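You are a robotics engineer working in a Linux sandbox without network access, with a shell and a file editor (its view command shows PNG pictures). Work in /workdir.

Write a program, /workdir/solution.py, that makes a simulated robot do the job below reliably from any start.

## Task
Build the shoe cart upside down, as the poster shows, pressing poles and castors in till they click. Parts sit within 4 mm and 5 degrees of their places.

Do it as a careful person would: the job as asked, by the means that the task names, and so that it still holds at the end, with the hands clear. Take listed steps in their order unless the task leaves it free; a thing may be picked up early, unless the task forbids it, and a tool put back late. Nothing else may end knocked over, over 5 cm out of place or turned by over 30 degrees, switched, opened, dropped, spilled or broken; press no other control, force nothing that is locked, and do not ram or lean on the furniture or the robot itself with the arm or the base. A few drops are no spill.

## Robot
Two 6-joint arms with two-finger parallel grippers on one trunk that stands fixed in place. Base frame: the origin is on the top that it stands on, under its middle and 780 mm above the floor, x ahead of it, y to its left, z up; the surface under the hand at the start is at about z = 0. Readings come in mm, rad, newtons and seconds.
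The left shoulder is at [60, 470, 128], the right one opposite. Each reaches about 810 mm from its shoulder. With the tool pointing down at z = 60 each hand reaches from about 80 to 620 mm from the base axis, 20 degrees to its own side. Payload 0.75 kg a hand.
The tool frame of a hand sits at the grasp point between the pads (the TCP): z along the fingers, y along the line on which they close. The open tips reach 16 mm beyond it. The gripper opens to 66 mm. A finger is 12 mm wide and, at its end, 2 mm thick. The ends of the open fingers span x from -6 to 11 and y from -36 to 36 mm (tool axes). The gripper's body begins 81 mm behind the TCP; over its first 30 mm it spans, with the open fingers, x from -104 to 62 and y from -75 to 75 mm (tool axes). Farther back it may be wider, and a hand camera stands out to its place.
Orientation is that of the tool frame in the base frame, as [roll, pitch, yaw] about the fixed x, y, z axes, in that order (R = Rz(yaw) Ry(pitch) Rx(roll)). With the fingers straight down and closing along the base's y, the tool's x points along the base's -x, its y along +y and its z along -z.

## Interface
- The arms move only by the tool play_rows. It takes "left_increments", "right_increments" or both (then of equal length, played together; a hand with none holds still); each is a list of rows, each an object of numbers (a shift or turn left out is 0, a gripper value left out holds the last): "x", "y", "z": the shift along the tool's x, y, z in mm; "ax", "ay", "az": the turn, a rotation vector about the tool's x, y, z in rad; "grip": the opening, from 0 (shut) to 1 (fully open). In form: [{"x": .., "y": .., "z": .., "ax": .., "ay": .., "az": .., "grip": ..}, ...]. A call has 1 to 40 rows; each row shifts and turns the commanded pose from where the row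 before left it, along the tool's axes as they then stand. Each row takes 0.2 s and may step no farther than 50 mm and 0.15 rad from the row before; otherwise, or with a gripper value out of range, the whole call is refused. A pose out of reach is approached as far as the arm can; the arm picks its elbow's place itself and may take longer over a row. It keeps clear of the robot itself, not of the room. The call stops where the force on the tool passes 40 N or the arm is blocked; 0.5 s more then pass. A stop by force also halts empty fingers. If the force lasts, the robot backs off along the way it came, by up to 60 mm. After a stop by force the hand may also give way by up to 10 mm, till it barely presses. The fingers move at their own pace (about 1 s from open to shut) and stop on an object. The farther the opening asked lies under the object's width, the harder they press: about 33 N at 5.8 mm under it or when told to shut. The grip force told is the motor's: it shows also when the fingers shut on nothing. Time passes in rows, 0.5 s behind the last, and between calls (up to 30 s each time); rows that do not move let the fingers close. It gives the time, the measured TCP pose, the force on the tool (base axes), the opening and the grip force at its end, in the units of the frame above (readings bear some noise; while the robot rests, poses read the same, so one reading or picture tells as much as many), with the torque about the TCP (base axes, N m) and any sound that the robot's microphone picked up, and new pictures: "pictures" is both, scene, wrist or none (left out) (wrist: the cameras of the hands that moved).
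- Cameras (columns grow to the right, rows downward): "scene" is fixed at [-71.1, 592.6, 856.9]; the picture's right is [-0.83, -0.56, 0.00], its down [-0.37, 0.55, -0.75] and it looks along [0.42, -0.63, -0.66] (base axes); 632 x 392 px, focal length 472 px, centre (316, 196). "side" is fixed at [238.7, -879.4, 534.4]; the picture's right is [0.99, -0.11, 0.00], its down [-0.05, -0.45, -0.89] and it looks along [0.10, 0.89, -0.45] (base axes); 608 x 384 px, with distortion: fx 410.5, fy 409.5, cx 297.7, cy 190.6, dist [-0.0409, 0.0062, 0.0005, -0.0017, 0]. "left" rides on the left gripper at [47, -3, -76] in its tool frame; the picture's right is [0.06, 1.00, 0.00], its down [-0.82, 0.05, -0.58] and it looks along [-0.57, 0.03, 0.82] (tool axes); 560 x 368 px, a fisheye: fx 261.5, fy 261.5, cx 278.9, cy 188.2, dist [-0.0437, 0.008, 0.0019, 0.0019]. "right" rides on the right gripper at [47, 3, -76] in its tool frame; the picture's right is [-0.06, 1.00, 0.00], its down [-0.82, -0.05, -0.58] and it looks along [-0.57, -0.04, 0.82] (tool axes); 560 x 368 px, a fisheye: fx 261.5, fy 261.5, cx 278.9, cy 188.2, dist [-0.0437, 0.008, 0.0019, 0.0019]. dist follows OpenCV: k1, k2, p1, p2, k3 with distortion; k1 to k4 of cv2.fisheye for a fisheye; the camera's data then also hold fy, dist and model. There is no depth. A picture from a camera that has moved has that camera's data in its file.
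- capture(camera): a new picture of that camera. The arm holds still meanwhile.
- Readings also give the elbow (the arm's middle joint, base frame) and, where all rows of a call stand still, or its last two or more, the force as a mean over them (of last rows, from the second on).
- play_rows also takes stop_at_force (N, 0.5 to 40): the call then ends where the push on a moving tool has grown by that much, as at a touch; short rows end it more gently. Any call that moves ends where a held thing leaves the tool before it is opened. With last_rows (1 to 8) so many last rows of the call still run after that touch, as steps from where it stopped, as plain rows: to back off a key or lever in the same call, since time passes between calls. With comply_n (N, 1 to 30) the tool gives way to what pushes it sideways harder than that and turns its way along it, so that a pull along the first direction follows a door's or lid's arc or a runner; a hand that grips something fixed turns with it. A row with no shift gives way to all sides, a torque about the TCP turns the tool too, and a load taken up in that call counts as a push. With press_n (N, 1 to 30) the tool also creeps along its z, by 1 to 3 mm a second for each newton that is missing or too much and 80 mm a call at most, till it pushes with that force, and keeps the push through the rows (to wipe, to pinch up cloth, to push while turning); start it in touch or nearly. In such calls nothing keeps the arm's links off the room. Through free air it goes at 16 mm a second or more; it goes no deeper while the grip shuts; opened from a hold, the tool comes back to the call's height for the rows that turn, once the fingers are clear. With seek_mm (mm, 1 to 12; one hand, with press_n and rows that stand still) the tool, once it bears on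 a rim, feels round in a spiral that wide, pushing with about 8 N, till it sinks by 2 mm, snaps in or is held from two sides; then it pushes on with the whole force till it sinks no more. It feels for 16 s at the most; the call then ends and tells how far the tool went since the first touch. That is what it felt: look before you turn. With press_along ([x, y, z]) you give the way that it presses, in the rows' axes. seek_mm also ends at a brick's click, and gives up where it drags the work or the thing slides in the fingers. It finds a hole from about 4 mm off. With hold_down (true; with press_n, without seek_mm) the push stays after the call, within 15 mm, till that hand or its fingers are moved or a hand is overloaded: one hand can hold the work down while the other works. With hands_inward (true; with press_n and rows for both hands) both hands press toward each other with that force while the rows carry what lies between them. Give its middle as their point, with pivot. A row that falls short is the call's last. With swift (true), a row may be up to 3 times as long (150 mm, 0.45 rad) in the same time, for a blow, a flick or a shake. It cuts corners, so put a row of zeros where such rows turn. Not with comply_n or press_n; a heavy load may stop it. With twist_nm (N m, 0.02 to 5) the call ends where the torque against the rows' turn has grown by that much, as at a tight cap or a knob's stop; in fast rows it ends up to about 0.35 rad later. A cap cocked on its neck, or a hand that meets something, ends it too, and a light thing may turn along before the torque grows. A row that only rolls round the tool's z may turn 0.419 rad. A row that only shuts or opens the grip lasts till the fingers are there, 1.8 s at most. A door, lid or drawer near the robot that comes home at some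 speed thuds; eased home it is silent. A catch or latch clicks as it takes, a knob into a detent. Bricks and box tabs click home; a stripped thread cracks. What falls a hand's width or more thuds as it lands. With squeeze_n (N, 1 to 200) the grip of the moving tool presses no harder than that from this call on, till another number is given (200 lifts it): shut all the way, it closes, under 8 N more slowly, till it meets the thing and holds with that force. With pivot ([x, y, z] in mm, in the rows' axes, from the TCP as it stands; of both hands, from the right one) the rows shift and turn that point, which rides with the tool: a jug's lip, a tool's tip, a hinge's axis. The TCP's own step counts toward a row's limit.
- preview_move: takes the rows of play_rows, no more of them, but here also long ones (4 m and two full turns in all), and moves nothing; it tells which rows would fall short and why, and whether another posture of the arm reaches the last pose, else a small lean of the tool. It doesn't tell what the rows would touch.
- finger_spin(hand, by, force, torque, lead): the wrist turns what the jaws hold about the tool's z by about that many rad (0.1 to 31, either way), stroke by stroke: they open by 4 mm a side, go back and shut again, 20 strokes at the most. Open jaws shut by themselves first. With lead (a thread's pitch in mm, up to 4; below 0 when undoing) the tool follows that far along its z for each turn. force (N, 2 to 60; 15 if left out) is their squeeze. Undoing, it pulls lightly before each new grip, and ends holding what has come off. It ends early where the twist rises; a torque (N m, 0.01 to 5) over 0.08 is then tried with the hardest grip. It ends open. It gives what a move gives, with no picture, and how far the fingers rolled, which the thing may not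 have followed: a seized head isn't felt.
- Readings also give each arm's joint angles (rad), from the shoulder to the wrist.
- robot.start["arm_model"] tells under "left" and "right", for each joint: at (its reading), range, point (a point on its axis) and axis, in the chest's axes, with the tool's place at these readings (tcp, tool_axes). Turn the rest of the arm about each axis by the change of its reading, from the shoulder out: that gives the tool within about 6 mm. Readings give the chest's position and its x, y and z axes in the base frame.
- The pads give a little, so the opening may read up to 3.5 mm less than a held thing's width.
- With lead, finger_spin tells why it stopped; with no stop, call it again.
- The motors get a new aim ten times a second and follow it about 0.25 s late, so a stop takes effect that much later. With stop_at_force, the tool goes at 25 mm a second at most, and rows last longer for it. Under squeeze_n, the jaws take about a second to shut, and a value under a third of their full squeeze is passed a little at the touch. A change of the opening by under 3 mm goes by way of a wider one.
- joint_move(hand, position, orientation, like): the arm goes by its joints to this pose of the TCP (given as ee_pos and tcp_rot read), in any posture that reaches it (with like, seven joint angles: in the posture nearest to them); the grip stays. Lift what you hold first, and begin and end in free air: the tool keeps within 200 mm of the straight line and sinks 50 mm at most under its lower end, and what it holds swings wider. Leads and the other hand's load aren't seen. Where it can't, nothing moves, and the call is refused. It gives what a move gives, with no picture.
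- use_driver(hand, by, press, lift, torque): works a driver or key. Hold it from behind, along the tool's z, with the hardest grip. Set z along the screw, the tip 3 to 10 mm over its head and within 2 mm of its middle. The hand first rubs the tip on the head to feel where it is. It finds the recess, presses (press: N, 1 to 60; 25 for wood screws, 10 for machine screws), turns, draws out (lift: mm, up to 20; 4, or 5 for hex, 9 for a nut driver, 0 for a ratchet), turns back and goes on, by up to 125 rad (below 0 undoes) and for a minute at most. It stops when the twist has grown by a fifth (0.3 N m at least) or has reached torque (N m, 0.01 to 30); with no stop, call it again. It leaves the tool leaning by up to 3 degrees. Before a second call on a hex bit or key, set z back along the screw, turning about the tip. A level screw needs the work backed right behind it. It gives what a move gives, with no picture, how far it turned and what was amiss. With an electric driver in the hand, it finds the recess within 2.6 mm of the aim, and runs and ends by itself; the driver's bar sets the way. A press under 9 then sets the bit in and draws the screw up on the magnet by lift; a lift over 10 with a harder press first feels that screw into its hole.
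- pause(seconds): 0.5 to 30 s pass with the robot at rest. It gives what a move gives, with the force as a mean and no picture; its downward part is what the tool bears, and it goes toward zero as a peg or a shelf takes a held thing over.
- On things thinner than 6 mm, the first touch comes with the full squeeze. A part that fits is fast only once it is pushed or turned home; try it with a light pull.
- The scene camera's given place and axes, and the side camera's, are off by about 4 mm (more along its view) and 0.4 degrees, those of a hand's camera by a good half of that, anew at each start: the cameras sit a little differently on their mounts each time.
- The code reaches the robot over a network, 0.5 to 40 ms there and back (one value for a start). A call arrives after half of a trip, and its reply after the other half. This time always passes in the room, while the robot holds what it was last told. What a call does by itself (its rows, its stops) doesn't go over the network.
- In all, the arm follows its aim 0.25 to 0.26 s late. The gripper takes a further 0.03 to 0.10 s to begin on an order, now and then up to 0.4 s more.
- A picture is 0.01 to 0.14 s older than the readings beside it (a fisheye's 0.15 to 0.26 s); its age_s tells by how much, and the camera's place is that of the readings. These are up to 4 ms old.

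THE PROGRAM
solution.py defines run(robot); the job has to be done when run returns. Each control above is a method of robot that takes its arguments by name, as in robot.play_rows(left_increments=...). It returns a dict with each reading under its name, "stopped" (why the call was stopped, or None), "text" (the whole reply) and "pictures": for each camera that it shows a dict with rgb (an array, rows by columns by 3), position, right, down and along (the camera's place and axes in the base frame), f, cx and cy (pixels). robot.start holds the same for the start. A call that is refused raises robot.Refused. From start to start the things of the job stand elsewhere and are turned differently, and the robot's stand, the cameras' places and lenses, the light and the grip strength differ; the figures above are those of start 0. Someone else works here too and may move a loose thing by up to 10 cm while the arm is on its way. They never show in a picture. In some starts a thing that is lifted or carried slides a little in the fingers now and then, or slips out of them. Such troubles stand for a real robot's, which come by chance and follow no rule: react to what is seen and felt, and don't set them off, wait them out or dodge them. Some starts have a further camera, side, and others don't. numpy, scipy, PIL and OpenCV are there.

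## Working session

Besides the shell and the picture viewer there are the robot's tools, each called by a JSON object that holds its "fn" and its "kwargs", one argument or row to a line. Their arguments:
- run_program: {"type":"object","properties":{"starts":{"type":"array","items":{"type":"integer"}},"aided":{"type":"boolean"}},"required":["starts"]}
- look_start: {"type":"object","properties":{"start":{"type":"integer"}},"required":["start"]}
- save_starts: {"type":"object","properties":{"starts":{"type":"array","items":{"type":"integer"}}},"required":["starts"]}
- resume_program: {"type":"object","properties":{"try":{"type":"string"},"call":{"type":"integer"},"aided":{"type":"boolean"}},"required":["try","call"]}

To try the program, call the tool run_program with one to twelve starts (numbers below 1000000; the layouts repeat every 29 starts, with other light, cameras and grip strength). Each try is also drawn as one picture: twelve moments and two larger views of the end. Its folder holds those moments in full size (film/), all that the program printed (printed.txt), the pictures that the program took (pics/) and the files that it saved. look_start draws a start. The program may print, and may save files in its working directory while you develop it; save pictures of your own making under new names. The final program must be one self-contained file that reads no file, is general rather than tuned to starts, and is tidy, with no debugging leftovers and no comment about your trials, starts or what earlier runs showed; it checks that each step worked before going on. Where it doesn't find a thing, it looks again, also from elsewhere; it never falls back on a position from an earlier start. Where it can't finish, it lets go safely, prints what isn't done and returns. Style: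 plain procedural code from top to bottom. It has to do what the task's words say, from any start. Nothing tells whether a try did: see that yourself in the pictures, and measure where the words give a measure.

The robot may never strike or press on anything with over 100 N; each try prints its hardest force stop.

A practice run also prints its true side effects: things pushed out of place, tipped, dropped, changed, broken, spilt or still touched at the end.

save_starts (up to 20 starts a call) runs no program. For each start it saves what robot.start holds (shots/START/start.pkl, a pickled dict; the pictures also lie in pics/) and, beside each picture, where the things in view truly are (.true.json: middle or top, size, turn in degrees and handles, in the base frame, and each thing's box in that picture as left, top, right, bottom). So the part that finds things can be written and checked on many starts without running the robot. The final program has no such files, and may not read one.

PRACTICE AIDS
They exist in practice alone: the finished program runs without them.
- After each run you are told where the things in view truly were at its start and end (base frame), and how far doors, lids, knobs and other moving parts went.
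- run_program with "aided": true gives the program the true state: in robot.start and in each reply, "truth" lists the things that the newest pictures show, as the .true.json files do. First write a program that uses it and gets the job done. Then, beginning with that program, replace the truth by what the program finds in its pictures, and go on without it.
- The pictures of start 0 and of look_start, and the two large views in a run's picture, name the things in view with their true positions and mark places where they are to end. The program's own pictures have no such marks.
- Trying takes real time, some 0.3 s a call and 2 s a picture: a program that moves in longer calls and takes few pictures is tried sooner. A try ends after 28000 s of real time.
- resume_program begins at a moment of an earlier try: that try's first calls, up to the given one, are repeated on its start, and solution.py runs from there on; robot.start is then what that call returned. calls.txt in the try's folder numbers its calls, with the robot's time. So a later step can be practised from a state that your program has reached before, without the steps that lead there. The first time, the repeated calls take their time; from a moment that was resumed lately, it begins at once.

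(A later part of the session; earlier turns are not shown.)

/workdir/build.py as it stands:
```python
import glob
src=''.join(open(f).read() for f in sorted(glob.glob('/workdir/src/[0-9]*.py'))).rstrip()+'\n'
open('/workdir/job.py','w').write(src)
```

```bash
cd /workdir; cat e5.py; cat hooks.py; cat solution.py
```

```text
"""castors into sleeves that stand on the table"""
from hooks import *
def go(robot):
    job.begin(robot);job.prepare();checkpoint()
    sl=[p for p in of_kind('sleeve') if abs(p.pose[2,2])>.9];E=Record(c=0,n=0)
    for p in sl: p.pose=at(middle_of(p))@shift(z=-17)
    job.seat_of=lambda kind,c:sl[c].pose@shift(z=19)
    job.cart_about=lambda pivot,slack,turn:thing([sl[E.c]],pivot,np.repeat([slack,turn],3))
    job.follow_cart=lambda *a:None
    def let_go(part,pose):
        hand=part.on;P=place_of(part);job.set_fingers(hand,part.grip.width+SPARE);set_free(part,P);job.withdraw(hand);part.kind='castor';part.on='cart';part.pose=inv(S.white.pose)@P
        job.take(hand);log('after',*truth_of('castor',P),*truth_of('sleeve',sl[E.c].pose))
    job.let_go=let_go
    pt=job.push_toward
    def push(hand,T,way,force):
        pt(hand,T,way,force);p=S.held[hand];P=place_of(p)
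        log('   step push %.0f'%norm(force),'z %.1f'%(P[2,3]-sl[E.c].pose[2,3]-19),'gap',opening(hand),'F',np.array(S.reply[hand+'_wrist_force']),*truth_of('castor',P),*truth_of('sleeve',sl[E.c].pose)[:3])
    job.push_toward=push
    po,pr=job.poise,job.press;E.off=np.eye(4)
    job.poise=lambda p,s:po(p,s@E.off)
    def press(p,s,way):
        s=s@E.off;E.off=np.eye(4);return pr(p,s,way)
    job.press=press
    def ease(c): return min(finishing_costs('castor',c)[h].min() for h in OTHER)
    free=[c for c in range(len(sl)) if ease(c)<4];log('sleeves',[(middle_of(p).round(),c in free) for c,p in enumerate(sl)])
    def one():
        c=E.c;on=job.finishing_costs('castor',c) if free else {h:np.array([0 if g.firm else 99 for g in GRIPS['castor']]) for h in OTHER}
        if not free: on={h:np.minimum(on[h],(taking_table('castor')+on[OTHER[h]]).min(1)) for h in OTHER}
        part=S.held['left'] or S.held['right']
        if part:
            part.misses+=1
            if part.misses%3==0: job.empty_hands();part=None
            else: job.look_in_hand(part)
        if not part:
            job.find_parts('castor');ps=[p for p in of_kind('castor','table')]
            def hard(p):
                w={h:picking_ways(h,p) for h in OTHER};k=cheapest_pick(p,w,on)[0];return -1 if k>=40 else min(x.costs.min() for x in w.values())+(abs(p.pose[2,1])>.7)*3-5*p.misses
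            part,*way=job.best_pick([max(ps,key=hard)],[on]);job.pick(part,*way)
        if free: job.deliver(part,c,on);free.remove(c)
        else:
            if not part.grip.firm: job.hand_over(part,taking_costs('castor',present_grip(part))+on[OTHER[part.on]][:,None])
            job.put_down(part)
    for n in range(4):
        E.c=min(free,key=ease) if free else 0;a=S.random.uniform(0,7);E.off=shift(5.5*np.cos(a),5.5*np.sin(a)) if n==1 else np.eye(4);log('CASTOR',n,'offset',E.off[:2,3])
        try: job.persist(4,one)
        except Trouble as t: log('gave up',t);job.empty_hands()
        if time.time()-H.t0>1150: break
"""dev only: wraps job.py's functions with logging, keeps views, checkpoints"""
import os;os.environ['OMP_NUM_THREADS']='1'
import sys,faulthandler,pickle,time,traceback,functools
sys.path.insert(0,'/workdir')
import build,job
from job import *
np.set_printoptions(suppress=True,linewidth=200,precision=2)
H=Record(calls=0,t0=time.time(),views=0,truth={},depth=0)
def log(*a): print('[%d %ds]'%(H.calls,time.time()-H.t0)+' '*H.depth,*[np.round(x,1) if isinstance(x,np.ndarray) else round(x,2) if isinstance(x,float) else x for x in a])
def wrap(name,after=None,before=None):
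    f=getattr(job,name)
    @functools.wraps(f)
    def g(*a,**k):
        if before: before(*a,**k)
        r=f(*a,**k)
        if after: after(r,*a,**k)
        return r
    setattr(job,name,g)
def on_call(r,control,**k):
    H.calls+=1
    for t in r.get('truth') or []: H.truth[(t['name'],tuple(t['centre']))]=t
    H.last_truth=r.get('truth') or getattr(H,'last_truth',None)
    if 'heard' in r['text']: log('HEARD',[l for l in r['text'].split('\n') if 'heard' in l])
    if r.get('stopped'): log('STOPPED',r['stopped'])
SHAPE_NAMES={}
def slim(v):
    return dict(camera=v.camera,lens=v.lens,pose=v.pose,q=dict(S.q),gaps={h:opening(h) for h in OTHER},errors=dict(S.errors),mount=dict(S.mount),white=dict(S.white_tint),
                parts=[(p.kind,p.on,place_of(p)) for p in S.parts],truth=getattr(H,'last_truth',None),call=H.calls)
def on_view(v,*a,**k):
    v.n=H.views=H.views+1;os.makedirs('views',exist_ok=True);pickle.dump(slim(v),open('views/%03d.pkl'%v.n,'wb'))
def checkpoint(name=None):
    d={k:v for k,v in vars(S).items() if k not in('robot',)};d['reply']={k:v for k,v in S.reply.items() if k not in('pictures',)}
    name='state_%d.pkl'%H.calls;pickle.dump((d,H.calls,H.views),open(name,'wb'));log('CHECKPOINT',name)
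def restore(robot,path):
    d,H.calls,H.views=pickle.load(open('/workdir/runs/'+path,'rb'));vars(S).update(d);S.robot=robot;S.reply={**S.reply,**robot.start}
def start(limit=900):
    faulthandler.dump_traceback_later(limit,exit=True,file=open('watchdog.txt','w'));sys.stdout=open('out.txt','w',buffering=1)
    wrap('call',on_call);wrap('make_view',on_view)
def truths(name): return [t for t in H.truth.values() if t['name']==name]
def guarded(f):
    try: f()
    except Exception: traceback.print_exc(file=sys.stdout);print('FAILED',file=sys.stderr)
    log('end')
def nm(p): return p.kind+'@'+str(middle_of(p).round())
def err(A,B): return untwist(inv(A)@B)*[1,1,1,57.3,57.3,57.3]
def trace(name,desc=None,res=None):
    f=getattr(job,name)
    @functools.wraps(f)
    def g(*a,**k):
        if desc: log('>',name,*desc(*a,**k))
        H.depth+=1
        try: r=f(*a,**k)
        except Trouble as e: H.depth-=1;log('!',name,e);raise
        H.depth-=1
        if res: log('<',name,*res(r,*a,**k))
        return r
    setattr(job,name,g)
def gd(g): return 'w%d %s z%s'%(g.width,(g.pose@shift(x=3))[:3,3].round(),g.pose[:3,2].round(1))
def truth_of(kind,pose):
    """the true thing nearest to a pose, from the newest pictures"""
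    name={'pole':'cart pole','sleeve':'castor sleeve','castor':'castor','blue shelf':'blue cart shelf','white shelf':'white cart shelf'}[kind]
    m=(pose@(shift(11.7,0,22) if kind=='castor' else shift(z=MIDDLE[kind])))[:3,3];T=[t for t in getattr(H,'last_truth',None) or [] if t['name']==name]
    if not T: return ()
    t=min(T,key=lambda t:norm(m-t['centre']));return ('| true',t['centre'],'y%d t%d'%(t['yaw'],t['tilt']),'mine',m)
def traces(full=True):
    last={}
    wrap('search',lambda r,*a,**k:last.update(search=r));wrap('fit',lambda r,*a,**k:last.update(prev=last.get('fit'),fit=r))
    wrap('offset_between',lambda r,*a,**k:last.update(ob=r));wrap('judged',lambda r,*a,**k:last.update(judged=r))
    trace('pick',lambda p,h,g,aim:(nm(p),'tilt %d'%(tilt_of(p.pose)/DEG),h,gd(g),'cost',float(g.cost),'wider',float(aim.width-g.width)),lambda r,p,h,g,aim:('gap',opening(h)))
    trace('hand_over',lambda p,c:(p.kind,p.on,float(c.min())))
    trace('insert',lambda p,c:(p.kind,p.on,c,gd(present_grip(p))),lambda r,p,c:('white',S.white.pose[:3,3],float(heading(S.white.pose)/DEG),*truth_of('white shelf',S.white.pose)))
    trace('put_down',lambda p:(p.kind,),lambda r,p:(middle_of(p),p.pose[2,:3]))
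    for n in ('find_shelves','calibrate','uncover_white','fit_blue_shelf','lower_shelf','set_shelf_down'): trace(n,lambda:(),lambda r:('white',S.white.pose[:3,3],float(heading(S.white.pose)/DEG),'blue',place_of(S.blue)[:3,3],*truth_of('blue shelf',place_of(S.blue))))
    trace('move_by_rim',lambda t,a:(float(a/DEG),),lambda r,*a:());trace('take_shelf',lambda g,gap:(gap,),lambda r,*a:('gap',opening('left'),*truth_of('blue shelf',place_of(S.blue))));trace('find_again',lambda s:(s.kind,),lambda r,s:(s.pose[:3,3],))
    trace('plan_turning',None,lambda r:(r[0].pose[:3,3],np.array(r[1])[:,:3,3].round().tolist()))
    trace('fit_next',lambda k:(k,open_corners(k)),lambda r,*a:(checkpoint() if full else '',))
    trace('survey',lambda *a:a,lambda r,*a:('v%d'%H.views,[nm(p) for p in S.parts]))
    wrap('press',before=lambda p,s,*a:last.update(pressing=(p,s),steps=[]))
    wrap('drive',lambda r,*a:last.get('pressing') and last['steps'].append('%.1f/%.0f'%(height_over(*last['pressing'][::-1]),S.reply[{'left':'left','right':'right'}.get(last['pressing'][0].on,'left')+'_wrist_force'][2])))
    trace('press',None,lambda r,p,s,*a:(last.pop('pressing') and 'height',float(r),(inv(s)@place_of(p))[:2,3],'F',np.array(S.reply[p.on+'_wrist_force']),' '.join(last['steps'])))
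    trace('poise',None,lambda r,p,s:('off',(inv(s)@place_of(p))[:3,3]-[0,0,ENTRY[p.kind]],'tilt',(inv(s)@place_of(p))[:2,2]*57.3))
    if not full: return
    trace('look_in_hand',None,lambda r,p:('v%d'%H.views,float(last['search'].scores[0]),err(p.grip.pose,inv(p.pose)),'gap',opening(p.on)))
    trace('sight',None,lambda r,p,c,*w:('v%d'%H.views,'off',(inv(r)@place_of(p))[:3,3]-[0,0,ENTRY[p.kind]],'tilt',(inv(r)@place_of(p))[:2,2]*57.3,'local',err(seat_of(p.kind,c),r)[:3],'doubt',float(last['ob'][1]),'sc',last['prev'].scores.round(2).tolist(),*truth_of(p.kind,place_of(p))))
    trace('shelf_in_cart',None,lambda r,v:('v%d'%H.views,err(shift(z=268)@rz(np.pi),r),last['search'].scores.round(2).tolist(),*truth_of('blue shelf',S.white.pose@r)))
    trace('is_seen',None,lambda r,p,v:('v%d'%H.views,r,float(last['judged'].merit),*truth_of(p.kind,place_of(p))))
    trace('grasp',None,lambda r,h,p,g:(h,opening(h),*truth_of(p.kind,place_of(p))))
    trace('inspect',lambda p:(p.kind,(p.pose@DRUMS[p.kind][1])[:3,3]),lambda r,p:('v%d'%H.views,None) if not r else ('v%d'%H.views,r.places[0][:3,3],float(r.merit),float(r.lead)))
    f=job.approach
    def approach(hand,grip,locate):
        def loc():
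            P=locate();log('locate v%d'%H.views,float(last['search'].scores[0]),float(last['fit'].scores[0]),err(tool(hand),P@grip.pose));last['goal']=P@grip.pose;return P
        r=f(hand,grip,loc);log('arrived',err(last['goal'],tool(hand)));return r
    job.approach=approach
def few_attempts(n):
    f=job.persist;job.persist=lambda attempts,*a:f(min(attempts,n),*a)
import sys;sys.path.insert(0,'/workdir')
from hooks import *
import e5
def run(robot): start(1600);traces();guarded(lambda:e5.go(robot))
```

```bash
cd /workdir; grep -h HEARD runs/031_start*/out.txt | head; for s in 3 5 7 12; do echo "=== $s"; grep -v 'step push\|< sight\|< poise\|locate\|inspect' runs/031_start$s/out.txt | cut -c1-170 | grep -v 'press height' | head -48; done
```

```text
=== 3
[2 2s] > find_shelves
[6 10s] < find_shelves white [390.   -9.5   0.2] -0.15 blue [389.6 259.    0.4] | true [385.0, 270.0, 17.0] y0 t0 mine [389.6 259.   17.4]
[6 10s] > calibrate
[45 131s] < calibrate white [388.1   4.4   0.1] -0.01 blue [387.  270.8  -0.1] | true [385.0, 270.0, 17.0] y0 t0 mine [386.9 270.8  16.9]
[45 131s] > survey ('pole', 'castor', 'sleeve')
[70 218s] < survey v24 ['white shelf@[388.   4.  17.]', 'blue shelf@[387. 271.  17.]', 'pole@[ 387. -313.   36.]', 'pole@[ 393. -353.   35.]', 'pole@[ 390. -392.   34.]',
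[70 218s] CHECKPOINT state_70.pkl
[70 240s] sleeves [(array([ 602., -227.,   22.]), True), (array([602., -93.,  18.]), True), (array([603., -49.,  16.]), True)]
[70 243s] CASTOR 0 offset [0. 0.]
[88 309s] > pick castor@[ 278. -219.   37.] tilt 51 right w35 [12.  0. 61.] z[ 0.  0. -1.] cost 2.0 wider 0.0
[96 332s]  arrived [-1.2  4.4 -2.2 -0.2 -0.1 -0.1]
[98 338s]  < grasp right 34.3 | true [281.0, -214.0, 17.0] y87 t51 mine [ 281.3 -213.9   20.7]
[101 346s]  < look_in_hand v33 0.5 [-0.1  0.9 -5.8 -1.5 -0.9  0.5] gap 34.3
[101 346s] < pick gap 34.3
[101 346s] > hand_over castor right 5.92
[105 373s]  < look_in_hand v34 0.59 [ 0.4  1.1 -6.  -0.4 -2.9  0.8] gap 34.2
[112 397s]  arrived [-0.3  1.2 -2.6 -0.1  0.2  0.1]
[115 403s]  ! grasp the left hand did not get hold of the castor
[115 403s] ! hand_over the left hand did not get hold of the castor
trying again: the left hand did not get hold of the castor
[118 409s] < look_in_hand v37 0.61 [ 0.4  1.1 -5.9 -0.4 -2.9  0.8] gap 34.2
[118 409s] > hand_over castor right 5.94
[124 431s]  < look_in_hand v38 0.64 [ 0.4  1.1 -6.  -0.6 -3.   0.5] gap 34.2
[131 463s]  arrived [ 0.4  1.2 -2.6 -0.   0.1 -0.1]
[132 466s]  < grasp left 6.5 | true [303.0, 79.0, 197.0] y-37 t88 mine [311.9  85.2 198. ]
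[137 477s]  < look_in_hand v41 0.55 [ 0.1 -0.   0.1  0.  -0.9  0. ] gap 6.5
[137 477s] > hand_over castor left 2.53
[143 509s]  < look_in_hand v42 0.52 [ 0.9 -0.1 -1.   0.  -1.7  0.4] gap 6.5
[150 540s]  arrived [-2.4 -0.6 -1.   0.2 -0.3 -0.5]
[151 543s]  < grasp right 34.5 | true [178.0, -11.0, 219.0] y-35 t51 mine [174.3 -13.5 219.9]
[156 557s]  < look_in_hand v45 0.51 [ 0.1  0.6 -4.1  0.5 -7.3  0.4] gap 34.5
[156 557s] > insert castor right 0 w35 [-1.  1. 51.] z[ 0.7 -0.  -0.7]
[277 967s] ! insert the castor does not go home
trying again: the castor does not go home
[278 970s] > put_down castor
[282 992s] < put_down [  98.4 -194.9   28.9] [-0.8  0.   0.6]
[282 992s] > survey ['castor'] [  98.4 -194.9   28.9]
[292 1020s] < survey v72 ['white shelf@[388.   4.  17.]', 'blue shelf@[387. 271.  17.]', 'pole@[ 387. -313.   36.]', 'pole@[ 393. -353.   35.]', 'pole@[ 390. -392.   34.]
[292 1021s] > pick castor@[ 200. -116.   22.] tilt 92 right w43 [14.  4. 48.] z[-0.6 -0.8 -0.3] cost 2.5 wider 0.0
[301 1045s]  arrived [ 1.3  0.5 -1.3  0.1  0.2 -0.8]
[304 1051s]  ! grasp the right hand did not get hold of the castor
[304 1051s] ! pick the right hand did not get hold of the castor
trying again: the right hand did not get hold of the castor
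[311 1069s] > pick castor@[ 450. -242.   27.] tilt 91 right w7 [-5. -9.  2.] z[0.5 0.9 0. ] cost 0.8 wider 0.0
[323 1097s]  arrived [-0.6  0.6 -3.  -0.4  0.2  0.2]
[327 1103s]  ! grasp the right hand did not get hold of the castor
[327 1103s] ! pick the right hand did not get hold of the castor
trying again: the right hand did not get hold of the castor
=== 5
[2 2s] > find_shelves
[6 13s] < find_shelves white [375.6  59.1   0.4] -0.1 blue [376.8 323.5  -0.4] | true [385.0, 320.0, 17.0] y0 t0 mine [376.8 323.5  16.6]
[6 13s] > calibrate
[44 124s] < calibrate white [382.7  57.9  -0.2] 0.27 blue [381.5 324.4   0.3] | true [385.0, 320.0, 17.0] y0 t0 mine [381.5 324.5  17.3]
[44 124s] > survey ('pole', 'castor', 'sleeve')
[75 232s] < survey v26 ['white shelf@[383.  58.  17.]', 'blue shelf@[381. 324.  17.]', 'pole@[ 384. -281.   28.]', 'pole@[ 384. -321.   27.]', 'pole@[ 385. -241.   28.]',
[75 232s] CHECKPOINT state_75.pkl
[75 244s] sleeves [(array([ 588., -230.,   16.]), True), (array([ 320., -149.,   29.]), True), (array([ 401., -137.,   19.]), True)]
[75 250s] CASTOR 0 offset [0. 0.]
[96 342s] > pick castor@[ 579. -100.   27.] tilt 49 right w35 [12.  0. 69.] z[ 0.  0. -1.] cost 3.5 wider 18.0
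[107 367s]  arrived [ 1.3  0.8 -2.   0.1  0.  -0.2]
[108 368s]  < grasp right 34.9 | true [575.0, -91.0, 8.0] y-171 t52 mine [578.  -99.5   3.1]
[111 375s]  < look_in_hand v37 0.55 [ 6.7 -0.1 -5.6  0.5 -0.8 -0.3] gap 34.9
[111 375s] < pick gap 34.9
[111 375s] > hand_over castor right 5.93
[115 388s]  < look_in_hand v38 0.62 [ 8.  -0.4 -4.6  0.6 -4.9  0.7] gap 34.8
[123 421s]  arrived [ 0.5  1.1 -2.5 -0.3  0.1 -0.3]
[124 423s]  < grasp left 6.8 | true [270.0, 32.0, 169.0] y50 t81 mine [260.5  35.4 169.1]
[129 435s]  < look_in_hand v41 0.54 [-1.8 -0.2  4.2 -0.5 -2.6 -0.5] gap 6.8
[129 435s] > hand_over castor left 2.54
[135 461s]  < look_in_hand v42 0.46 [-0.2 -0.3  0.2 -0.6 -0.6 -0.4] gap 6.8
[143 492s]  arrived [-1.5  1.  -2.3 -0.2  0.   0.3]
[144 494s]  < grasp right 34.8 | true [266.0, -128.0, 214.0] y-146 t125 mine [ 271.2 -131.2  213.7]
[149 507s]  < look_in_hand v45 0.64 [ 0.9 -0.4 -5.6 -1.7 -6.5  0.4] gap 35.0
[149 507s] > insert castor right 0 w35 [-3. -0. 52.] z[ 0.7  0.  -0.7]
[285 958s] ! insert the castor does not go home
trying again: the castor does not go home
[288 965s] < look_in_hand v72 0.6 [  5.6  -0.4   0.3  -0.9 -11.5  -0.1] gap 34.5
[288 965s] > insert castor right 0 w35 [-3. -0. 44.] z[ 0.8  0.  -0.6]
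[419 1325s] ! insert the castor does not go home
trying again: the castor does not go home
[420 1328s] > put_down castor
[424 1351s] < put_down [  95.5 -180.3   32.5] [-0.8 -0.   0.6]
[424 1351s] > survey ['castor'] [  95.5 -180.3   32.5]
[434 1380s] < survey v101 ['white shelf@[383.  58.  17.]', 'blue shelf@[381. 324.  17.]', 'pole@[ 384. -281.   28.]', 'pole@[ 384. -321.   27.]', 'pole@[ 385. -241.   28.
[434 1380s] > pick castor@[437. -82.  47.] tilt 15 right w35 [ 4.  0. 49.] z[-0.3  0.  -0.9] cost 0.0 wider 0.0
[446 1407s]  arrived [ 1.3  0.6 -4.   0.5  0.1  0.1]
[448 1410s]  < grasp right 34.4 | true [438.0, -92.0, 28.0] y171 t18 mine [435.4 -97.9  30.3]
[451 1416s]  < look_in_hand v105 0.63 [ 0.2 -0.5 -8.7 -0.7  0.6  0.7] gap 34.4
[451 1416s] < pick gap 34.4
[451 1416s] > insert castor right 0 w35 [ 7.  0. 57.] z[-0.3 -0.  -0.9]
=== 7
[2 1s] > find_shelves
[6 10s] < find_shelves white [380.7  13.5  -0.1] -3.65 blue [383.1 267.2   0. ] | true [385.0, 270.0, 17.0] y0 t0 mine [383.1 267.2  17. ]
[6 10s] > calibrate
[44 126s] < calibrate white [380.7  11.3  -0.1] -3.41 blue [382.8 267.7   0.1] | true [385.0, 270.0, 17.0] y0 t0 mine [382.9 267.7  17.1]
[44 126s] > survey ('pole', 'castor', 'sleeve')
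[78 246s] < survey v27 ['white shelf@[381.  11.  17.]', 'blue shelf@[383. 268.  17.]', 'pole@[ 373. -387.   29.]', 'pole@[ 375. -348.   29.]', 'pole@[ 377. -308.   29.]',
[78 246s] CHECKPOINT state_78.pkl
[78 261s] sleeves [(array([ 378., -223.,   25.]), True), (array([ 235., -224.,   31.]), True), (array([ 326., -226.,   27.]), True)]
[78 270s] CASTOR 0 offset [0. 0.]
[90 323s] > pick castor@[ 292. -113.   17.] tilt 88 right w43 [14. -4. 48.] z[-0.6  0.8 -0.3] cost 2.5 wider 0.0
[104 362s]  arrived [-2.1 -0.9 -4.   0.5 -0.3  0. ]
[106 366s]  < grasp right 41.5 | true [281.0, -116.0, 23.0] y88 t88 mine [ 274.7 -120.9   30.3]
[109 373s]  < look_in_hand v35 0.63 [-1.6  1.  -7.1 -1.4  2.1 -0.3] gap 41.5
[109 373s] < pick gap 41.5
[109 373s] > hand_over castor right 6.07
[113 383s]  < look_in_hand v36 0.67 [-1.3  1.4 -8.4 -0.2  1.   1.1] gap 41.5
[126 426s]  arrived [-1.5  4.1 -1.7 -0.2 -0.2 -0.2]
[129 432s]  ! grasp the left hand did not get hold of the castor
[129 432s] ! hand_over the left hand did not get hold of the castor
trying again: the left hand did not get hold of the castor
[132 441s] < look_in_hand v40 0.57 [-9.1  1.8 -2.1  0.4  0.9  1.9] gap 39.5
[132 441s] > hand_over castor right 7.76
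[138 475s]  < look_in_hand v41 0.57 [-9.3  1.8 -1.7  0.4  0.9  1.9] gap 39.5
[144 500s] ! hand_over the left hand does not see the castor
trying again: the left hand does not see the castor
[145 503s] > put_down castor
[149 533s] < put_down [  78.8 -181.6   19.8] [ 0. -1. -0.]
[149 533s] > survey ['castor'] [  78.8 -181.6   19.8]
[166 610s] < survey v48 ['white shelf@[381.  11.  17.]', 'blue shelf@[383. 268.  17.]', 'pole@[ 373. -387.   29.]', 'pole@[ 375. -348.   29.]', 'pole@[ 377. -308.   29.]'
[166 611s] > pick castor@[ 175. -202.   18.] tilt 92 left w7 [ 0.  9. -2.] z[-0.  -0.9  0.4] cost 0.8 wider 0.0
[180 661s]  arrived [-1.5  0.7 -2.8 -0.   0.3  0. ]
[182 665s]  < grasp left 6.3 | true [190.0, -184.0, 22.0] y-7 t91 mine [ 185.4 -181.1   25.2]
[185 674s]  < look_in_hand v52 0.53 [ 0.5 -1.1 -9.5 -2.4 -7.1 -1.5] gap 6.3
[185 674s] < pick gap 6.3
[185 674s] > hand_over castor left 3.34
[189 686s]  < look_in_hand v53 0.54 [ 0.7 -1.1 -9.9 -2.5 -7.1 -1.4] gap 6.3
[196 711s]  arrived [ 0.7 -0.1 -2.7  0.   0.   0.4]
[197 714s]  < grasp right 34.2 | true [351.0, -57.0, 127.0] y-136 t79 mine [345.7 -66.2 132.7]
[202 725s]  < look_in_hand v56 0.64 [ 2.2  0.  -5.8 -0.2  4.2 -0.1] gap 34.2
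[202 725s] > insert castor right 0 w35 [-4.  0. 51.] z[ 0.6  0.  -0.8]
[343 1133s] ! insert the castor does not go home
trying again: the castor does not go home
[346 1142s] < look_in_hand v83 0.55 [ 3.7  0.1 -5.4 -0.2 -1.6 -0. ] gap 34.2
[346 1142s] > insert castor right 0 w35 [-5.  0. 50.] z[ 0.7  0.  -0.7]
[489 1546s] ! insert the castor does not go home
trying again: the castor does not go home
[490 1548s] gave up one did not work in 4 attempts
[490 1548s] > put_down castor
=== 12
[2 2s] > find_shelves
[6 11s] < find_shelves white [387.5   3.5   0. ] 0.53 blue [382.8 269.3  -0.6] | true [385.0, 270.0, 17.0] y0 t0 mine [382.8 269.2  16.4]
[6 11s] > calibrate
[44 138s] < calibrate white [384.3   7.8   4. ] 0.9 blue [381.8 271.6  -0.1] | true [385.0, 270.0, 17.0] y0 t0 mine [381.7 271.6  16.9]
[44 138s] > survey ('pole', 'castor', 'sleeve')
[63 188s] < survey v22 ['white shelf@[384.   8.  21.]', 'blue shelf@[382. 272.  17.]', 'pole@[ 349. -363.   31.]', 'pole@[ 346. -325.   29.]', 'pole@[ 339. -244.   29.]',
[63 188s] CHECKPOINT state_63.pkl
[63 201s] sleeves [(array([ 378., -196.,   31.]), True), (array([ 248., -216.,   30.]), True), (array([ 425., -185.,   29.]), True)]
[63 223s] CASTOR 0 offset [0. 0.]
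[87 316s] > pick castor@[ 541. -155.   17.] tilt 90 right w7 [5. 9. 2.] z[-0.5 -0.9  0. ] cost 0.8 wider 0.0
[96 345s]  arrived [-0.7 -0.2 -2.8 -0.2  0.1 -0.1]
[98 348s]  < grasp right 6.0 | true [543.0, -183.0, 18.0] y-86 t90 mine [ 544.9 -183.5   20. ]
[101 355s]  < look_in_hand v33 0.57 [-3.1  0.5 -0.5 -0.6  1.8 -0.4] gap 5.9
[101 355s] < pick gap 5.9
[101 355s] > hand_over castor right 5.15
[105 368s]  < look_in_hand v34 0.59 [-3.1  0.8 -0.1 -0.7  2.3 -0.5] gap 5.9
[116 407s]  arrived [-1.8  0.  -1.2 -0.1 -0.2 -0.4]
[117 409s]  < grasp left 34.5 | true [242.0, -141.0, 156.0] y-158 t64 mine [ 233.7 -136.   152.9]
[122 419s]  < look_in_hand v38 0.44 [-0.7  0.7 -2.9  0.7  0.7 -2. ] gap 34.5
[122 419s] > insert castor left 0 w35 [-2.  1. 50.] z[ 0.9 -0.  -0.5]
[323 1254s] ! insert the castor does not go home
trying again: the castor does not go home
[326 1263s] < look_in_hand v79 0.62 [  2.5   0.7  -1.9   0.4 -17.4  -0.8] gap 34.2
[326 1263s] > hand_over castor left 8.01
[331 1286s]  < look_in_hand v80 0.49 [  2.5   0.4  -2.1   0.8 -17.9  -0.3] gap 34.2
[338 1311s]  arrived [ 2.3 -0.9 -2.1 -0.   0.  -0. ]
[339 1312s]  < grasp right 6.8 | true [440.0, -100.0, 154.0] y10 t110 mine [ 443.5 -104.   154.3]
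[344 1321s]  < look_in_hand v83 0.47 [ 1.9 -0.2 -0.9 -1.2 -1.1  0.4] gap 6.8
[344 1321s] > hand_over castor right 4.7
[350 1339s]  < look_in_hand v84 0.51 [ 2.7 -0.1 -2.8 -0.7  0.3  0.8] gap 6.8
[357 1362s]  arrived [ 1.1  0.3 -2.7 -0.1 -0.   0. ]
[358 1364s]  < grasp left 34.4 | true [378.0, -72.0, 220.0] y9 t112 mine [379.5 -59.6 219.5]
[363 1373s]  < look_in_hand v87 0.62 [ 2.8 -0.1 -4.9 -0.8  1.6  1.5] gap 34.4
[363 1373s] > insert castor left 0 w35 [-5. -0. 48.] z[ 0.9  0.  -0.5]
```

```bash
cd /workdir; for s in 18 24 25 26; do echo "=== $s"; grep -v 'step push\|< sight\|< poise\|locate\|inspect' runs/031_start$s/out.txt | cut -c1-170 | grep -v 'press height' | head -48; done
```

```text
=== 18
[2 2s] > find_shelves
[6 13s] < find_shelves white [373.2  59.8  -0.4] 0.16 blue [372.9 323.4  -0.9] | true [385.0, 320.0, 17.0] y0 t0 mine [373.  323.4  16.1]
[6 13s] > calibrate
[44 126s] < calibrate white [380.5  56.5  -0.2] 0.24 blue [379.3 323.6   0.3] | true [385.0, 320.0, 17.0] y0 t0 mine [379.3 323.6  17.3]
[44 126s] > survey ('pole', 'castor', 'sleeve')
[62 199s] < survey v22 ['white shelf@[381.  56.  17.]', 'blue shelf@[379. 324.  17.]', 'pole@[ 379. -262.   25.]', 'pole@[ 380. -303.   24.]', 'pole@[ 382. -221.   27.]',
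[62 199s] CHECKPOINT state_62.pkl
[62 211s] sleeves [(array([ 570., -146.,   13.]), True), (array([588., -76.,  17.]), True), (array([191., -95.,  23.]), True)]
[62 219s] CASTOR 0 offset [0. 0.]
[86 316s] > pick castor@[594.   5.  27.] tilt 49 right w35 [ 0.  0. 45.] z[1.  0.  0.2] cost 0.0 wider 18.0
[98 350s]  arrived [-5.2 -2.3 -5.1  0.2 -0.4 -0.4]
[100 355s]  < grasp right 35.3 | true [600.0, -13.0, 12.0] y-18 t60 mine [593.6  -8.8  13. ]
[103 363s]  < look_in_hand v34 0.51 [ -6.    0.2  -6.1   5.4 -10.3   1.6] gap 35.1
[103 363s] < pick gap 35.1
[103 363s] > hand_over castor right 5.97
[107 377s]  < look_in_hand v35 0.55 [ -5.9   0.2  -6.2   5.3 -11.    1.5] gap 34.8
[117 411s]  arrived [ 0.7 -0.7 -1.1  0.1  0.1  0.5]
[118 414s]  < grasp left 6.7 | true [317.0, 63.0, 164.0] y-121 t101 mine [305.   67.4 162.2]
[123 426s]  < look_in_hand v39 0.52 [ 1.  -0.  -0.3  0.1  1.1  0.1] gap 6.7
[123 426s] > hand_over castor left 2.53
[129 454s]  < look_in_hand v40 0.57 [ 1.2  0.1 -1.   0.5  0.6  0.2] gap 6.7
[136 481s]  arrived [-0.6 -0.4 -3.7  0.2  0.2  0.1]
[137 483s]  < grasp right 34.3 | true [290.0, -52.0, 268.0] y41 t13 mine [289.  -55.4 271.2]
[142 494s]  < look_in_hand v43 0.54 [ 0.6 -0.3 -4.1 -0.7 -2.5 -0.5] gap 34.3
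[142 494s] > insert castor right 0 w35 [-2. -0. 51.] z[ 0.7  0.  -0.7]
[285 985s] ! insert the castor does not go home
trying again: the castor does not go home
[288 992s] < look_in_hand v72 0.52 [  1.7  -0.4  -3.3  -0.6 -12.7  -0.1] gap 34.5
[288 992s] > insert castor right 0 w35 [-2. -0. 49.] z[ 0.8  0.  -0.6]
[431 1411s] ! insert the castor does not go home
trying again: the castor does not go home
[432 1414s] > put_down castor
[436 1434s] < put_down [  94.1 -121.4   29.5] [-0.8  0.   0.6]
[436 1434s] > survey ['castor'] [  94.1 -121.4   29.5]
[446 1463s] < survey v101 ['white shelf@[381.  56.  17.]', 'blue shelf@[379. 324.  17.]', 'pole@[ 379. -262.   25.]', 'pole@[ 380. -303.   24.]', 'pole@[ 382. -221.   27.
[446 1464s] > pick castor@[ 567. -239.   29.] tilt 40 right w35 [ 2.  0. 49.] z[ 0.3  0.  -0.9] cost 0.0 wider 0.0
[458 1488s]  arrived [-0.9 -1.6 -1.8 -0.2  0.1  0.1]
[459 1490s]  < grasp right 34.6 | true [575.0, -245.0, 12.0] y117 t41 mine [ 570.4 -245.5   12.4]
[462 1497s]  < look_in_hand v105 0.51 [-1.6  0.3 -2.5  1.6 -0.   0.4] gap 34.6
[462 1497s] < pick gap 34.6
[462 1497s] > insert castor right 0 w35 [-0. -0. 51.] z[ 0.3  0.  -0.9]
[489 1579s]  ! sight the castor or its seat is not seen
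[489 1579s] ! insert the castor or its seat is not seen
trying again: the castor or its seat is not seen
[492 1586s] < look_in_hand v112 0.42 [-3.8 -0.3  1.2  4.6 16.2  0.9] gap 34.3
[492 1586s] > insert castor right 0 w35 [-2.  0. 47.] z[ 0.6  0.1 -0.8]
=== 24
[2 2s] > find_shelves
[6 11s] < find_shelves white [387.1  61.6  -0.2] 0.5 blue [386.1 318.6  -0.1] | true [385.0, 320.0, 17.0] y0 t0 mine [386.1 318.6  16.9]
[6 11s] > calibrate
[44 132s] < calibrate white [386.3  65.2   0.1] 0.63 blue [385.2 322.6  -0.1] | true [385.0, 320.0, 17.0] y0 t0 mine [385.2 322.6  16.9]
[44 132s] > survey ('pole', 'castor', 'sleeve')
[81 253s] < survey v28 ['white shelf@[386.  65.  17.]', 'blue shelf@[385. 323.  17.]', 'pole@[ 389. -297.   32.]', 'pole@[ 386. -257.   32.]', 'pole@[ 385. -218.   33.]',
[81 253s] CHECKPOINT state_81.pkl
[81 260s] sleeves [(array([ 578., -171.,   18.]), True)]
[81 261s] CASTOR 0 offset [0. 0.]
[96 328s] > pick castor@[404. -65.  17.] tilt 100 left w7 [-5. -8. -2.] z[0.5 0.8 0.4] cost 0.8 wider 0.0
[105 354s]  arrived [-1.6  3.1 -3.3 -0.6 -0.3 -0.2]
[109 360s]  ! grasp the left hand did not get hold of the castor
[109 360s] ! pick the left hand did not get hold of the castor
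trying again: the left hand did not get hold of the castor
[116 382s] > pick castor@[ 462. -188.   26.] tilt 87 right w7 [ -0. -10.   2.] z[0. 1. 0.] cost 0.8 wider 0.0
[126 414s]  arrived [ 0.1  2.8 -2.   0.   0.1 -0.1]
[128 417s]  < grasp right 6.2 | true [464.0, -167.0, 26.0] y138 t90 mine [ 462.  -162.5   32.3]
[131 426s]  < look_in_hand v40 0.48 [ 0.3  1.6 -5.1  2.6  2.6 -0.1] gap 6.2
[131 426s] < pick gap 6.2
[131 426s] > hand_over castor right 9.38
[135 439s]  < look_in_hand v41 0.52 [ 0.2  2.6 -4.8  5.   3.6 -1.1] gap 6.2
[142 469s]  arrived [-0.6 -0.8 -1.3  0.1 -0.1  0.3]
[143 472s]  < grasp left 42.3 | true [337.0, -6.0, 227.0] y-66 t125 mine [338.1   2.2 228. ]
[148 485s]  < look_in_hand v44 0.44 [-1.5  0.9 -1.8  0.2 -0.4  1. ] gap 42.3
[148 485s] > hand_over castor left 10.23
[154 508s]  < look_in_hand v45 0.48 [-1.5  1.1 -1.8 -0.  -0.4  0.9] gap 42.3
[162 549s]  arrived [-0.2  0.1 -0.5  0.   0.   0.4]
[163 552s]  < grasp right 34.7 | true [198.0, -30.0, 229.0] y-61 t107 mine [195.1 -30.1 230.4]
[168 566s]  < look_in_hand v48 0.55 [-0.4  0.3 -0.2 -1.  -0.3 -0.6] gap 34.7
[168 566s] > hand_over castor right 6.04
[174 608s]  < look_in_hand v49 0.47 [-0.2  0.6 -0.8 -1.6 -1.5 -1.9] gap 34.7
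[181 633s]  arrived [-0.1  1.6 -1.7  0.1  0.2 -0.3]
[184 641s]  ! grasp the left hand did not get hold of the castor
[184 641s] ! hand_over the left hand did not get hold of the castor
trying again: the left hand did not get hold of the castor
[187 650s] < look_in_hand v52 0.56 [-0.4  0.6 -0.4 -1.2 -0.1 -1.8] gap 34.5
[187 650s] > hand_over castor right 6.04
[193 674s]  < look_in_hand v53 0.49 [-0.3  0.6 -0.4 -1.2  0.2 -1.8] gap 34.5
[200 697s]  arrived [-1.   1.5 -1.6  0.1  0.1 -0.3]
[203 702s]  ! grasp the left hand did not get hold of the castor
[203 702s] ! hand_over the left hand did not get hold of the castor
trying again: the left hand did not get hold of the castor
[204 705s] > put_down castor
[208 728s] < put_down [ 133.6 -262.6   35.2] [-0.5  0.2  0.9]
[208 728s] > survey ['castor'] [ 133.6 -262.6   35.2]
[219 762s] < survey v58 ['white shelf@[386.  65.  17.]', 'blue shelf@[385. 323.  17.]', 'pole@[ 389. -297.   32.]', 'pole@[ 386. -257.   32.]', 'pole@[ 385. -218.   33.]'
[219 763s] > pick castor@[403. -66.  17.] tilt 101 left w7 [-5. -8. -2.] z[0.5 0.8 0.4] cost 0.8 wider 0.0
[231 800s]  arrived [-0.5 -1.5 -1.  -0.2  0.2 -0.6]
=== 25
[2 2s] > find_shelves
[6 14s] < find_shelves white [378.   45.4  -0.2] -0.31 blue [378.6 310.5  -0.4] | true [385.0, 320.0, 17.0] y0 t0 mine [378.7 310.5  16.6]
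[6 14s] > calibrate
[44 120s] < calibrate white [381.4  52.9   0.2] -0.39 blue [383.6 318.1  -0.1] | true [385.0, 320.0, 17.0] y0 t0 mine [383.6 318.1  16.9]
[44 120s] > survey ('pole', 'castor', 'sleeve')
[86 262s] < survey v30 ['white shelf@[381.  53.  17.]', 'blue shelf@[384. 318.  17.]', 'pole@[ 384. -224.   32.]', 'pole@[ 385. -343.   33.]', 'pole@[ 385. -304.   32.]',
[86 262s] CHECKPOINT state_86.pkl
[86 272s] sleeves [(array([ 386., -173.,   32.]), True), (array([ 437., -166.,   29.]), True), (array([ 577., -244.,   21.]), True)]
[86 278s] CASTOR 0 offset [0. 0.]
[98 330s] > pick castor@[ 468. -198.   26.] tilt 90 right w43 [14. -4. 48.] z[-0.5  0.8 -0.5] cost 2.5 wider 0.0
[111 367s]  arrived [ 0.6  0.5 -2.9 -0.2  0.2 -0.5]
[113 372s]  < grasp right 40.8 | true [488.0, -191.0, 26.0] y-81 t90 mine [ 485.3 -189.9   25. ]
[116 378s]  < look_in_hand v38 0.6 [ 1.4  1.2 -0.5  0.4  0.4  1.1] gap 40.8
[116 378s] < pick gap 40.8
[116 378s] > hand_over castor right 6.06
[120 394s]  < look_in_hand v39 0.65 [ 1.3  1.3 -0.9  0.7  0.4 -0.2] gap 40.8
[127 425s]  arrived [ 2.  -2.8 -2.   0.2  0.   0.3]
[128 427s]  < grasp left 6.3 | true [460.0, -73.0, 162.0] y-43 t123 mine [454.  -68.2 165.8]
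[133 440s]  < look_in_hand v42 0.53 [ 3.3  1.  -3.4  2.1 -0.3 -0.5] gap 6.3
[133 440s] > hand_over castor left 2.72
[139 464s]  < look_in_hand v43 0.54 [ 2.9  1.  -3.8  2.1  0.4 -0.6] gap 6.3
[147 499s]  arrived [ 4.  -0.9 -1.4 -0.2  0.5  0.3]
[148 501s]  < grasp right 34.3 | true [357.0, 7.0, 169.0] y-159 t79 mine [352.6  -0.3 165.4]
[153 514s]  < look_in_hand v46 0.61 [ 4.1 -0.6 -1.6 -0.3 -0.2 -0.2] gap 34.3
[153 514s] > insert castor right 0 w35 [ 8.  1. 49.] z[-0.3 -0.  -0.9]
[282 927s] ! insert the castor does not go home
trying again: the castor does not go home
[285 937s] < look_in_hand v71 0.61 [ 3.5 -0.3 -1.7  0.7  5.5 -0.5] gap 34.3
[285 937s] > insert castor right 0 w35 [ 8.  0. 49.] z[-0.3  0.  -1. ]
[413 1273s] ! insert the castor does not go home
trying again: the castor does not go home
[414 1276s] > put_down castor
[418 1303s] < put_down [ 117.  -252.9   32.1] [-0.7  0.   0.7]
[418 1303s] > survey ['castor'] [ 117.  -252.9   32.1]
[428 1335s] < survey v98 ['white shelf@[381.  53.  17.]', 'blue shelf@[384. 318.  17.]', 'pole@[ 384. -224.   32.]', 'pole@[ 385. -343.   33.]', 'pole@[ 385. -304.   32.]
[428 1336s] > pick castor@[ 731. -131.   26.] tilt 179 right w7 [11. -6. -4.] z[-0.8  0.4  0.5] cost 3.0 wider 0.0
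[438 1359s]  arrived [-5.4  3.2 -3.4 -0.5 -0.7  0.1]
[442 1365s]  ! grasp the right hand did not get hold of the castor
[442 1365s] ! pick the right hand did not get hold of the castor
trying again: the right hand did not get hold of the castor
[456 1419s] > pick castor@[ 732. -127.   25.] tilt 178 right w7 [14. -0. -1.] z[-1.   0.   0.3] cost 3.0 wider 9.0
[469 1449s]  arrived [-1.1  1.3 -1.5 -0.1 -0.1 -0. ]
[472 1454s]  ! grasp the right hand did not get hold of the castor
[472 1454s] ! pick the right hand did not get hold of the castor
trying again: the right hand did not get hold of the castor
[473 1456s] gave up one did not work in 4 attempts
[473 1456s] end
=== 26
[2 2s] > find_shelves
[6 9s] < find_shelves white [336.8  81.1   0.2] -0.22 blue [349.9 327.9  -0.2] | true [347.0, 319.0, 17.0] y-2 t0 mine [349.9 327.9  16.8]
[6 9s] > calibrate
[44 111s] < calibrate white [337.4  75.9  -0.1] -0.42 blue [350.9 322.1   0.1] | true [347.0, 319.0, 17.0] y-2 t0 mine [350.9 322.1  17.1]
[44 111s] > survey ('pole', 'castor', 'sleeve')
[68 193s] < survey v24 ['white shelf@[337.  76.  17.]', 'blue shelf@[351. 322.  17.]', 'pole@[ 341. -300.   27.]', 'pole@[ 340. -260.   27.]', 'pole@[ 341. -220.   28.]',
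[68 193s] CHECKPOINT state_68.pkl
[68 206s] sleeves [(array([ 502., -169.,   22.]), True), (array([ 558., -132.,   15.]), True), (array([549., -93.,  13.]), True)]
[68 221s] CASTOR 0 offset [0. 0.]
[86 291s] > pick castor@[445. -54.  13.] tilt 90 right w7 [ 7. 12. -1.] z[-0.5 -0.8  0.3] cost 3.0 wider 0.0
[96 322s]  arrived [ 1.2  2.2 -3.   0.   0.  -0.4]
[98 325s]  < grasp right 6.4 | true [452.0, -75.0, 18.0] y-118 t90 mine [459.3 -74.4  15.6]
[101 335s]  < look_in_hand v33 0.56 [ 3.3  0.3 -1.4 -0.7 -2.4 -0.2] gap 6.3
[101 335s] < pick gap 6.3
[101 335s] > hand_over castor right 9.99
[105 350s]  < look_in_hand v34 0.53 [ 4.8  0.  -2.4 -1.  -4.3 -0.7] gap 6.3
[113 382s]  arrived [-0.3  0.1 -3.4 -0.   0.1 -0.3]
[114 385s]  < grasp left 44.3 | true [365.0, 126.0, 190.0] y122 t81 mine [362.6 127.1 185.6]
[119 396s]  < look_in_hand v37 0.47 [-0.3 -0.4 -2.9  0.1 -0.6 -1.3] gap 44.3
[119 396s] > hand_over castor left 4.63
[125 416s]  < look_in_hand v38 0.54 [-0.2 -0.2 -3.2  0.3  0.5 -0.2] gap 44.3
[133 444s]  arrived [ 0.4  0.3 -2.6 -0.2 -0.1  0.2]
[134 447s]  < grasp right 34.6 | true [187.0, 3.0, 184.0] y-176 t76 mine [198.6   2.2 192.5]
[139 459s]  < look_in_hand v41 0.61 [ 1.7  0.2 -6.5  0.6  4.3  0.1] gap 34.6
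[139 459s] > insert castor right 0 w35 [-2.  0. 55.] z[ 0.3 -0.  -1. ]
[275 958s] ! insert the castor does not go home
trying again: the castor does not go home
[278 966s] < look_in_hand v68 0.59 [ 3.8  0.1 -4.8  0.2 -3.8  0.7] gap 34.5
[278 966s] > insert castor right 0 w35 [-3.  0. 52.] z[ 0.4 -0.  -0.9]
[412 1359s] ! insert the castor does not go home
trying again: the castor does not go home
[413 1363s] > put_down castor
[417 1385s] < put_down [  82.1 -117.7   33. ] [-0.8 -0.   0.6]
[417 1385s] > survey ['castor'] [  82.1 -117.7   33. ]
[439 1446s] < survey v99 ['white shelf@[337.  76.  17.]', 'blue shelf@[351. 322.  17.]', 'pole@[ 341. -300.   27.]', 'pole@[ 340. -260.   27.]', 'pole@[ 341. -220.   28.]
[439 1447s] > pick castor@[300. -59.  15.] tilt 94 left w7 [ 0. 10.  2.] z[-0. -1.  0.] cost 0.8 wider 0.0
[449 1475s]  arrived [ 2.6  0.  -2.4 -0.2  0.4  0.1]
[451 1477s]  < grasp left 6.4 | true [304.0, -77.0, 23.0] y-93 t94 mine [316.6 -74.8  28.1]
[454 1484s]  < look_in_hand v102 0.65 [ 4.6 -0.1 -3.2 -0.6  0.8  0.5] gap 6.4
[454 1484s] < pick gap 6.4
[454 1484s] > hand_over castor left 4.09
[459 1498s]  < look_in_hand v103 0.65 [ 4.9 -0.1 -3.5 -0.6  0.8  0.5] gap 6.4
[467 1523s]  arrived [ 0.6 -0.9 -1.9  0.1  0.1  0.3]
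[468 1524s]  < grasp right 34.9 | true [478.0, -80.0, 163.0] y-89 t34 mine [475.1 -77.3 159.2]
[473 1534s]  < look_in_hand v106 0.5 [ 3.9  0.8 -4.1  2.6 -0.1 -1.9] gap 34.9
[473 1534s] > insert castor right 0 w35 [-5.  1. 49.] z[ 0.6 -0.  -0.8]
[492 1599s]  ! sight the castor or its seat is not seen
[492 1599s] ! insert the castor or its seat is not seen
```

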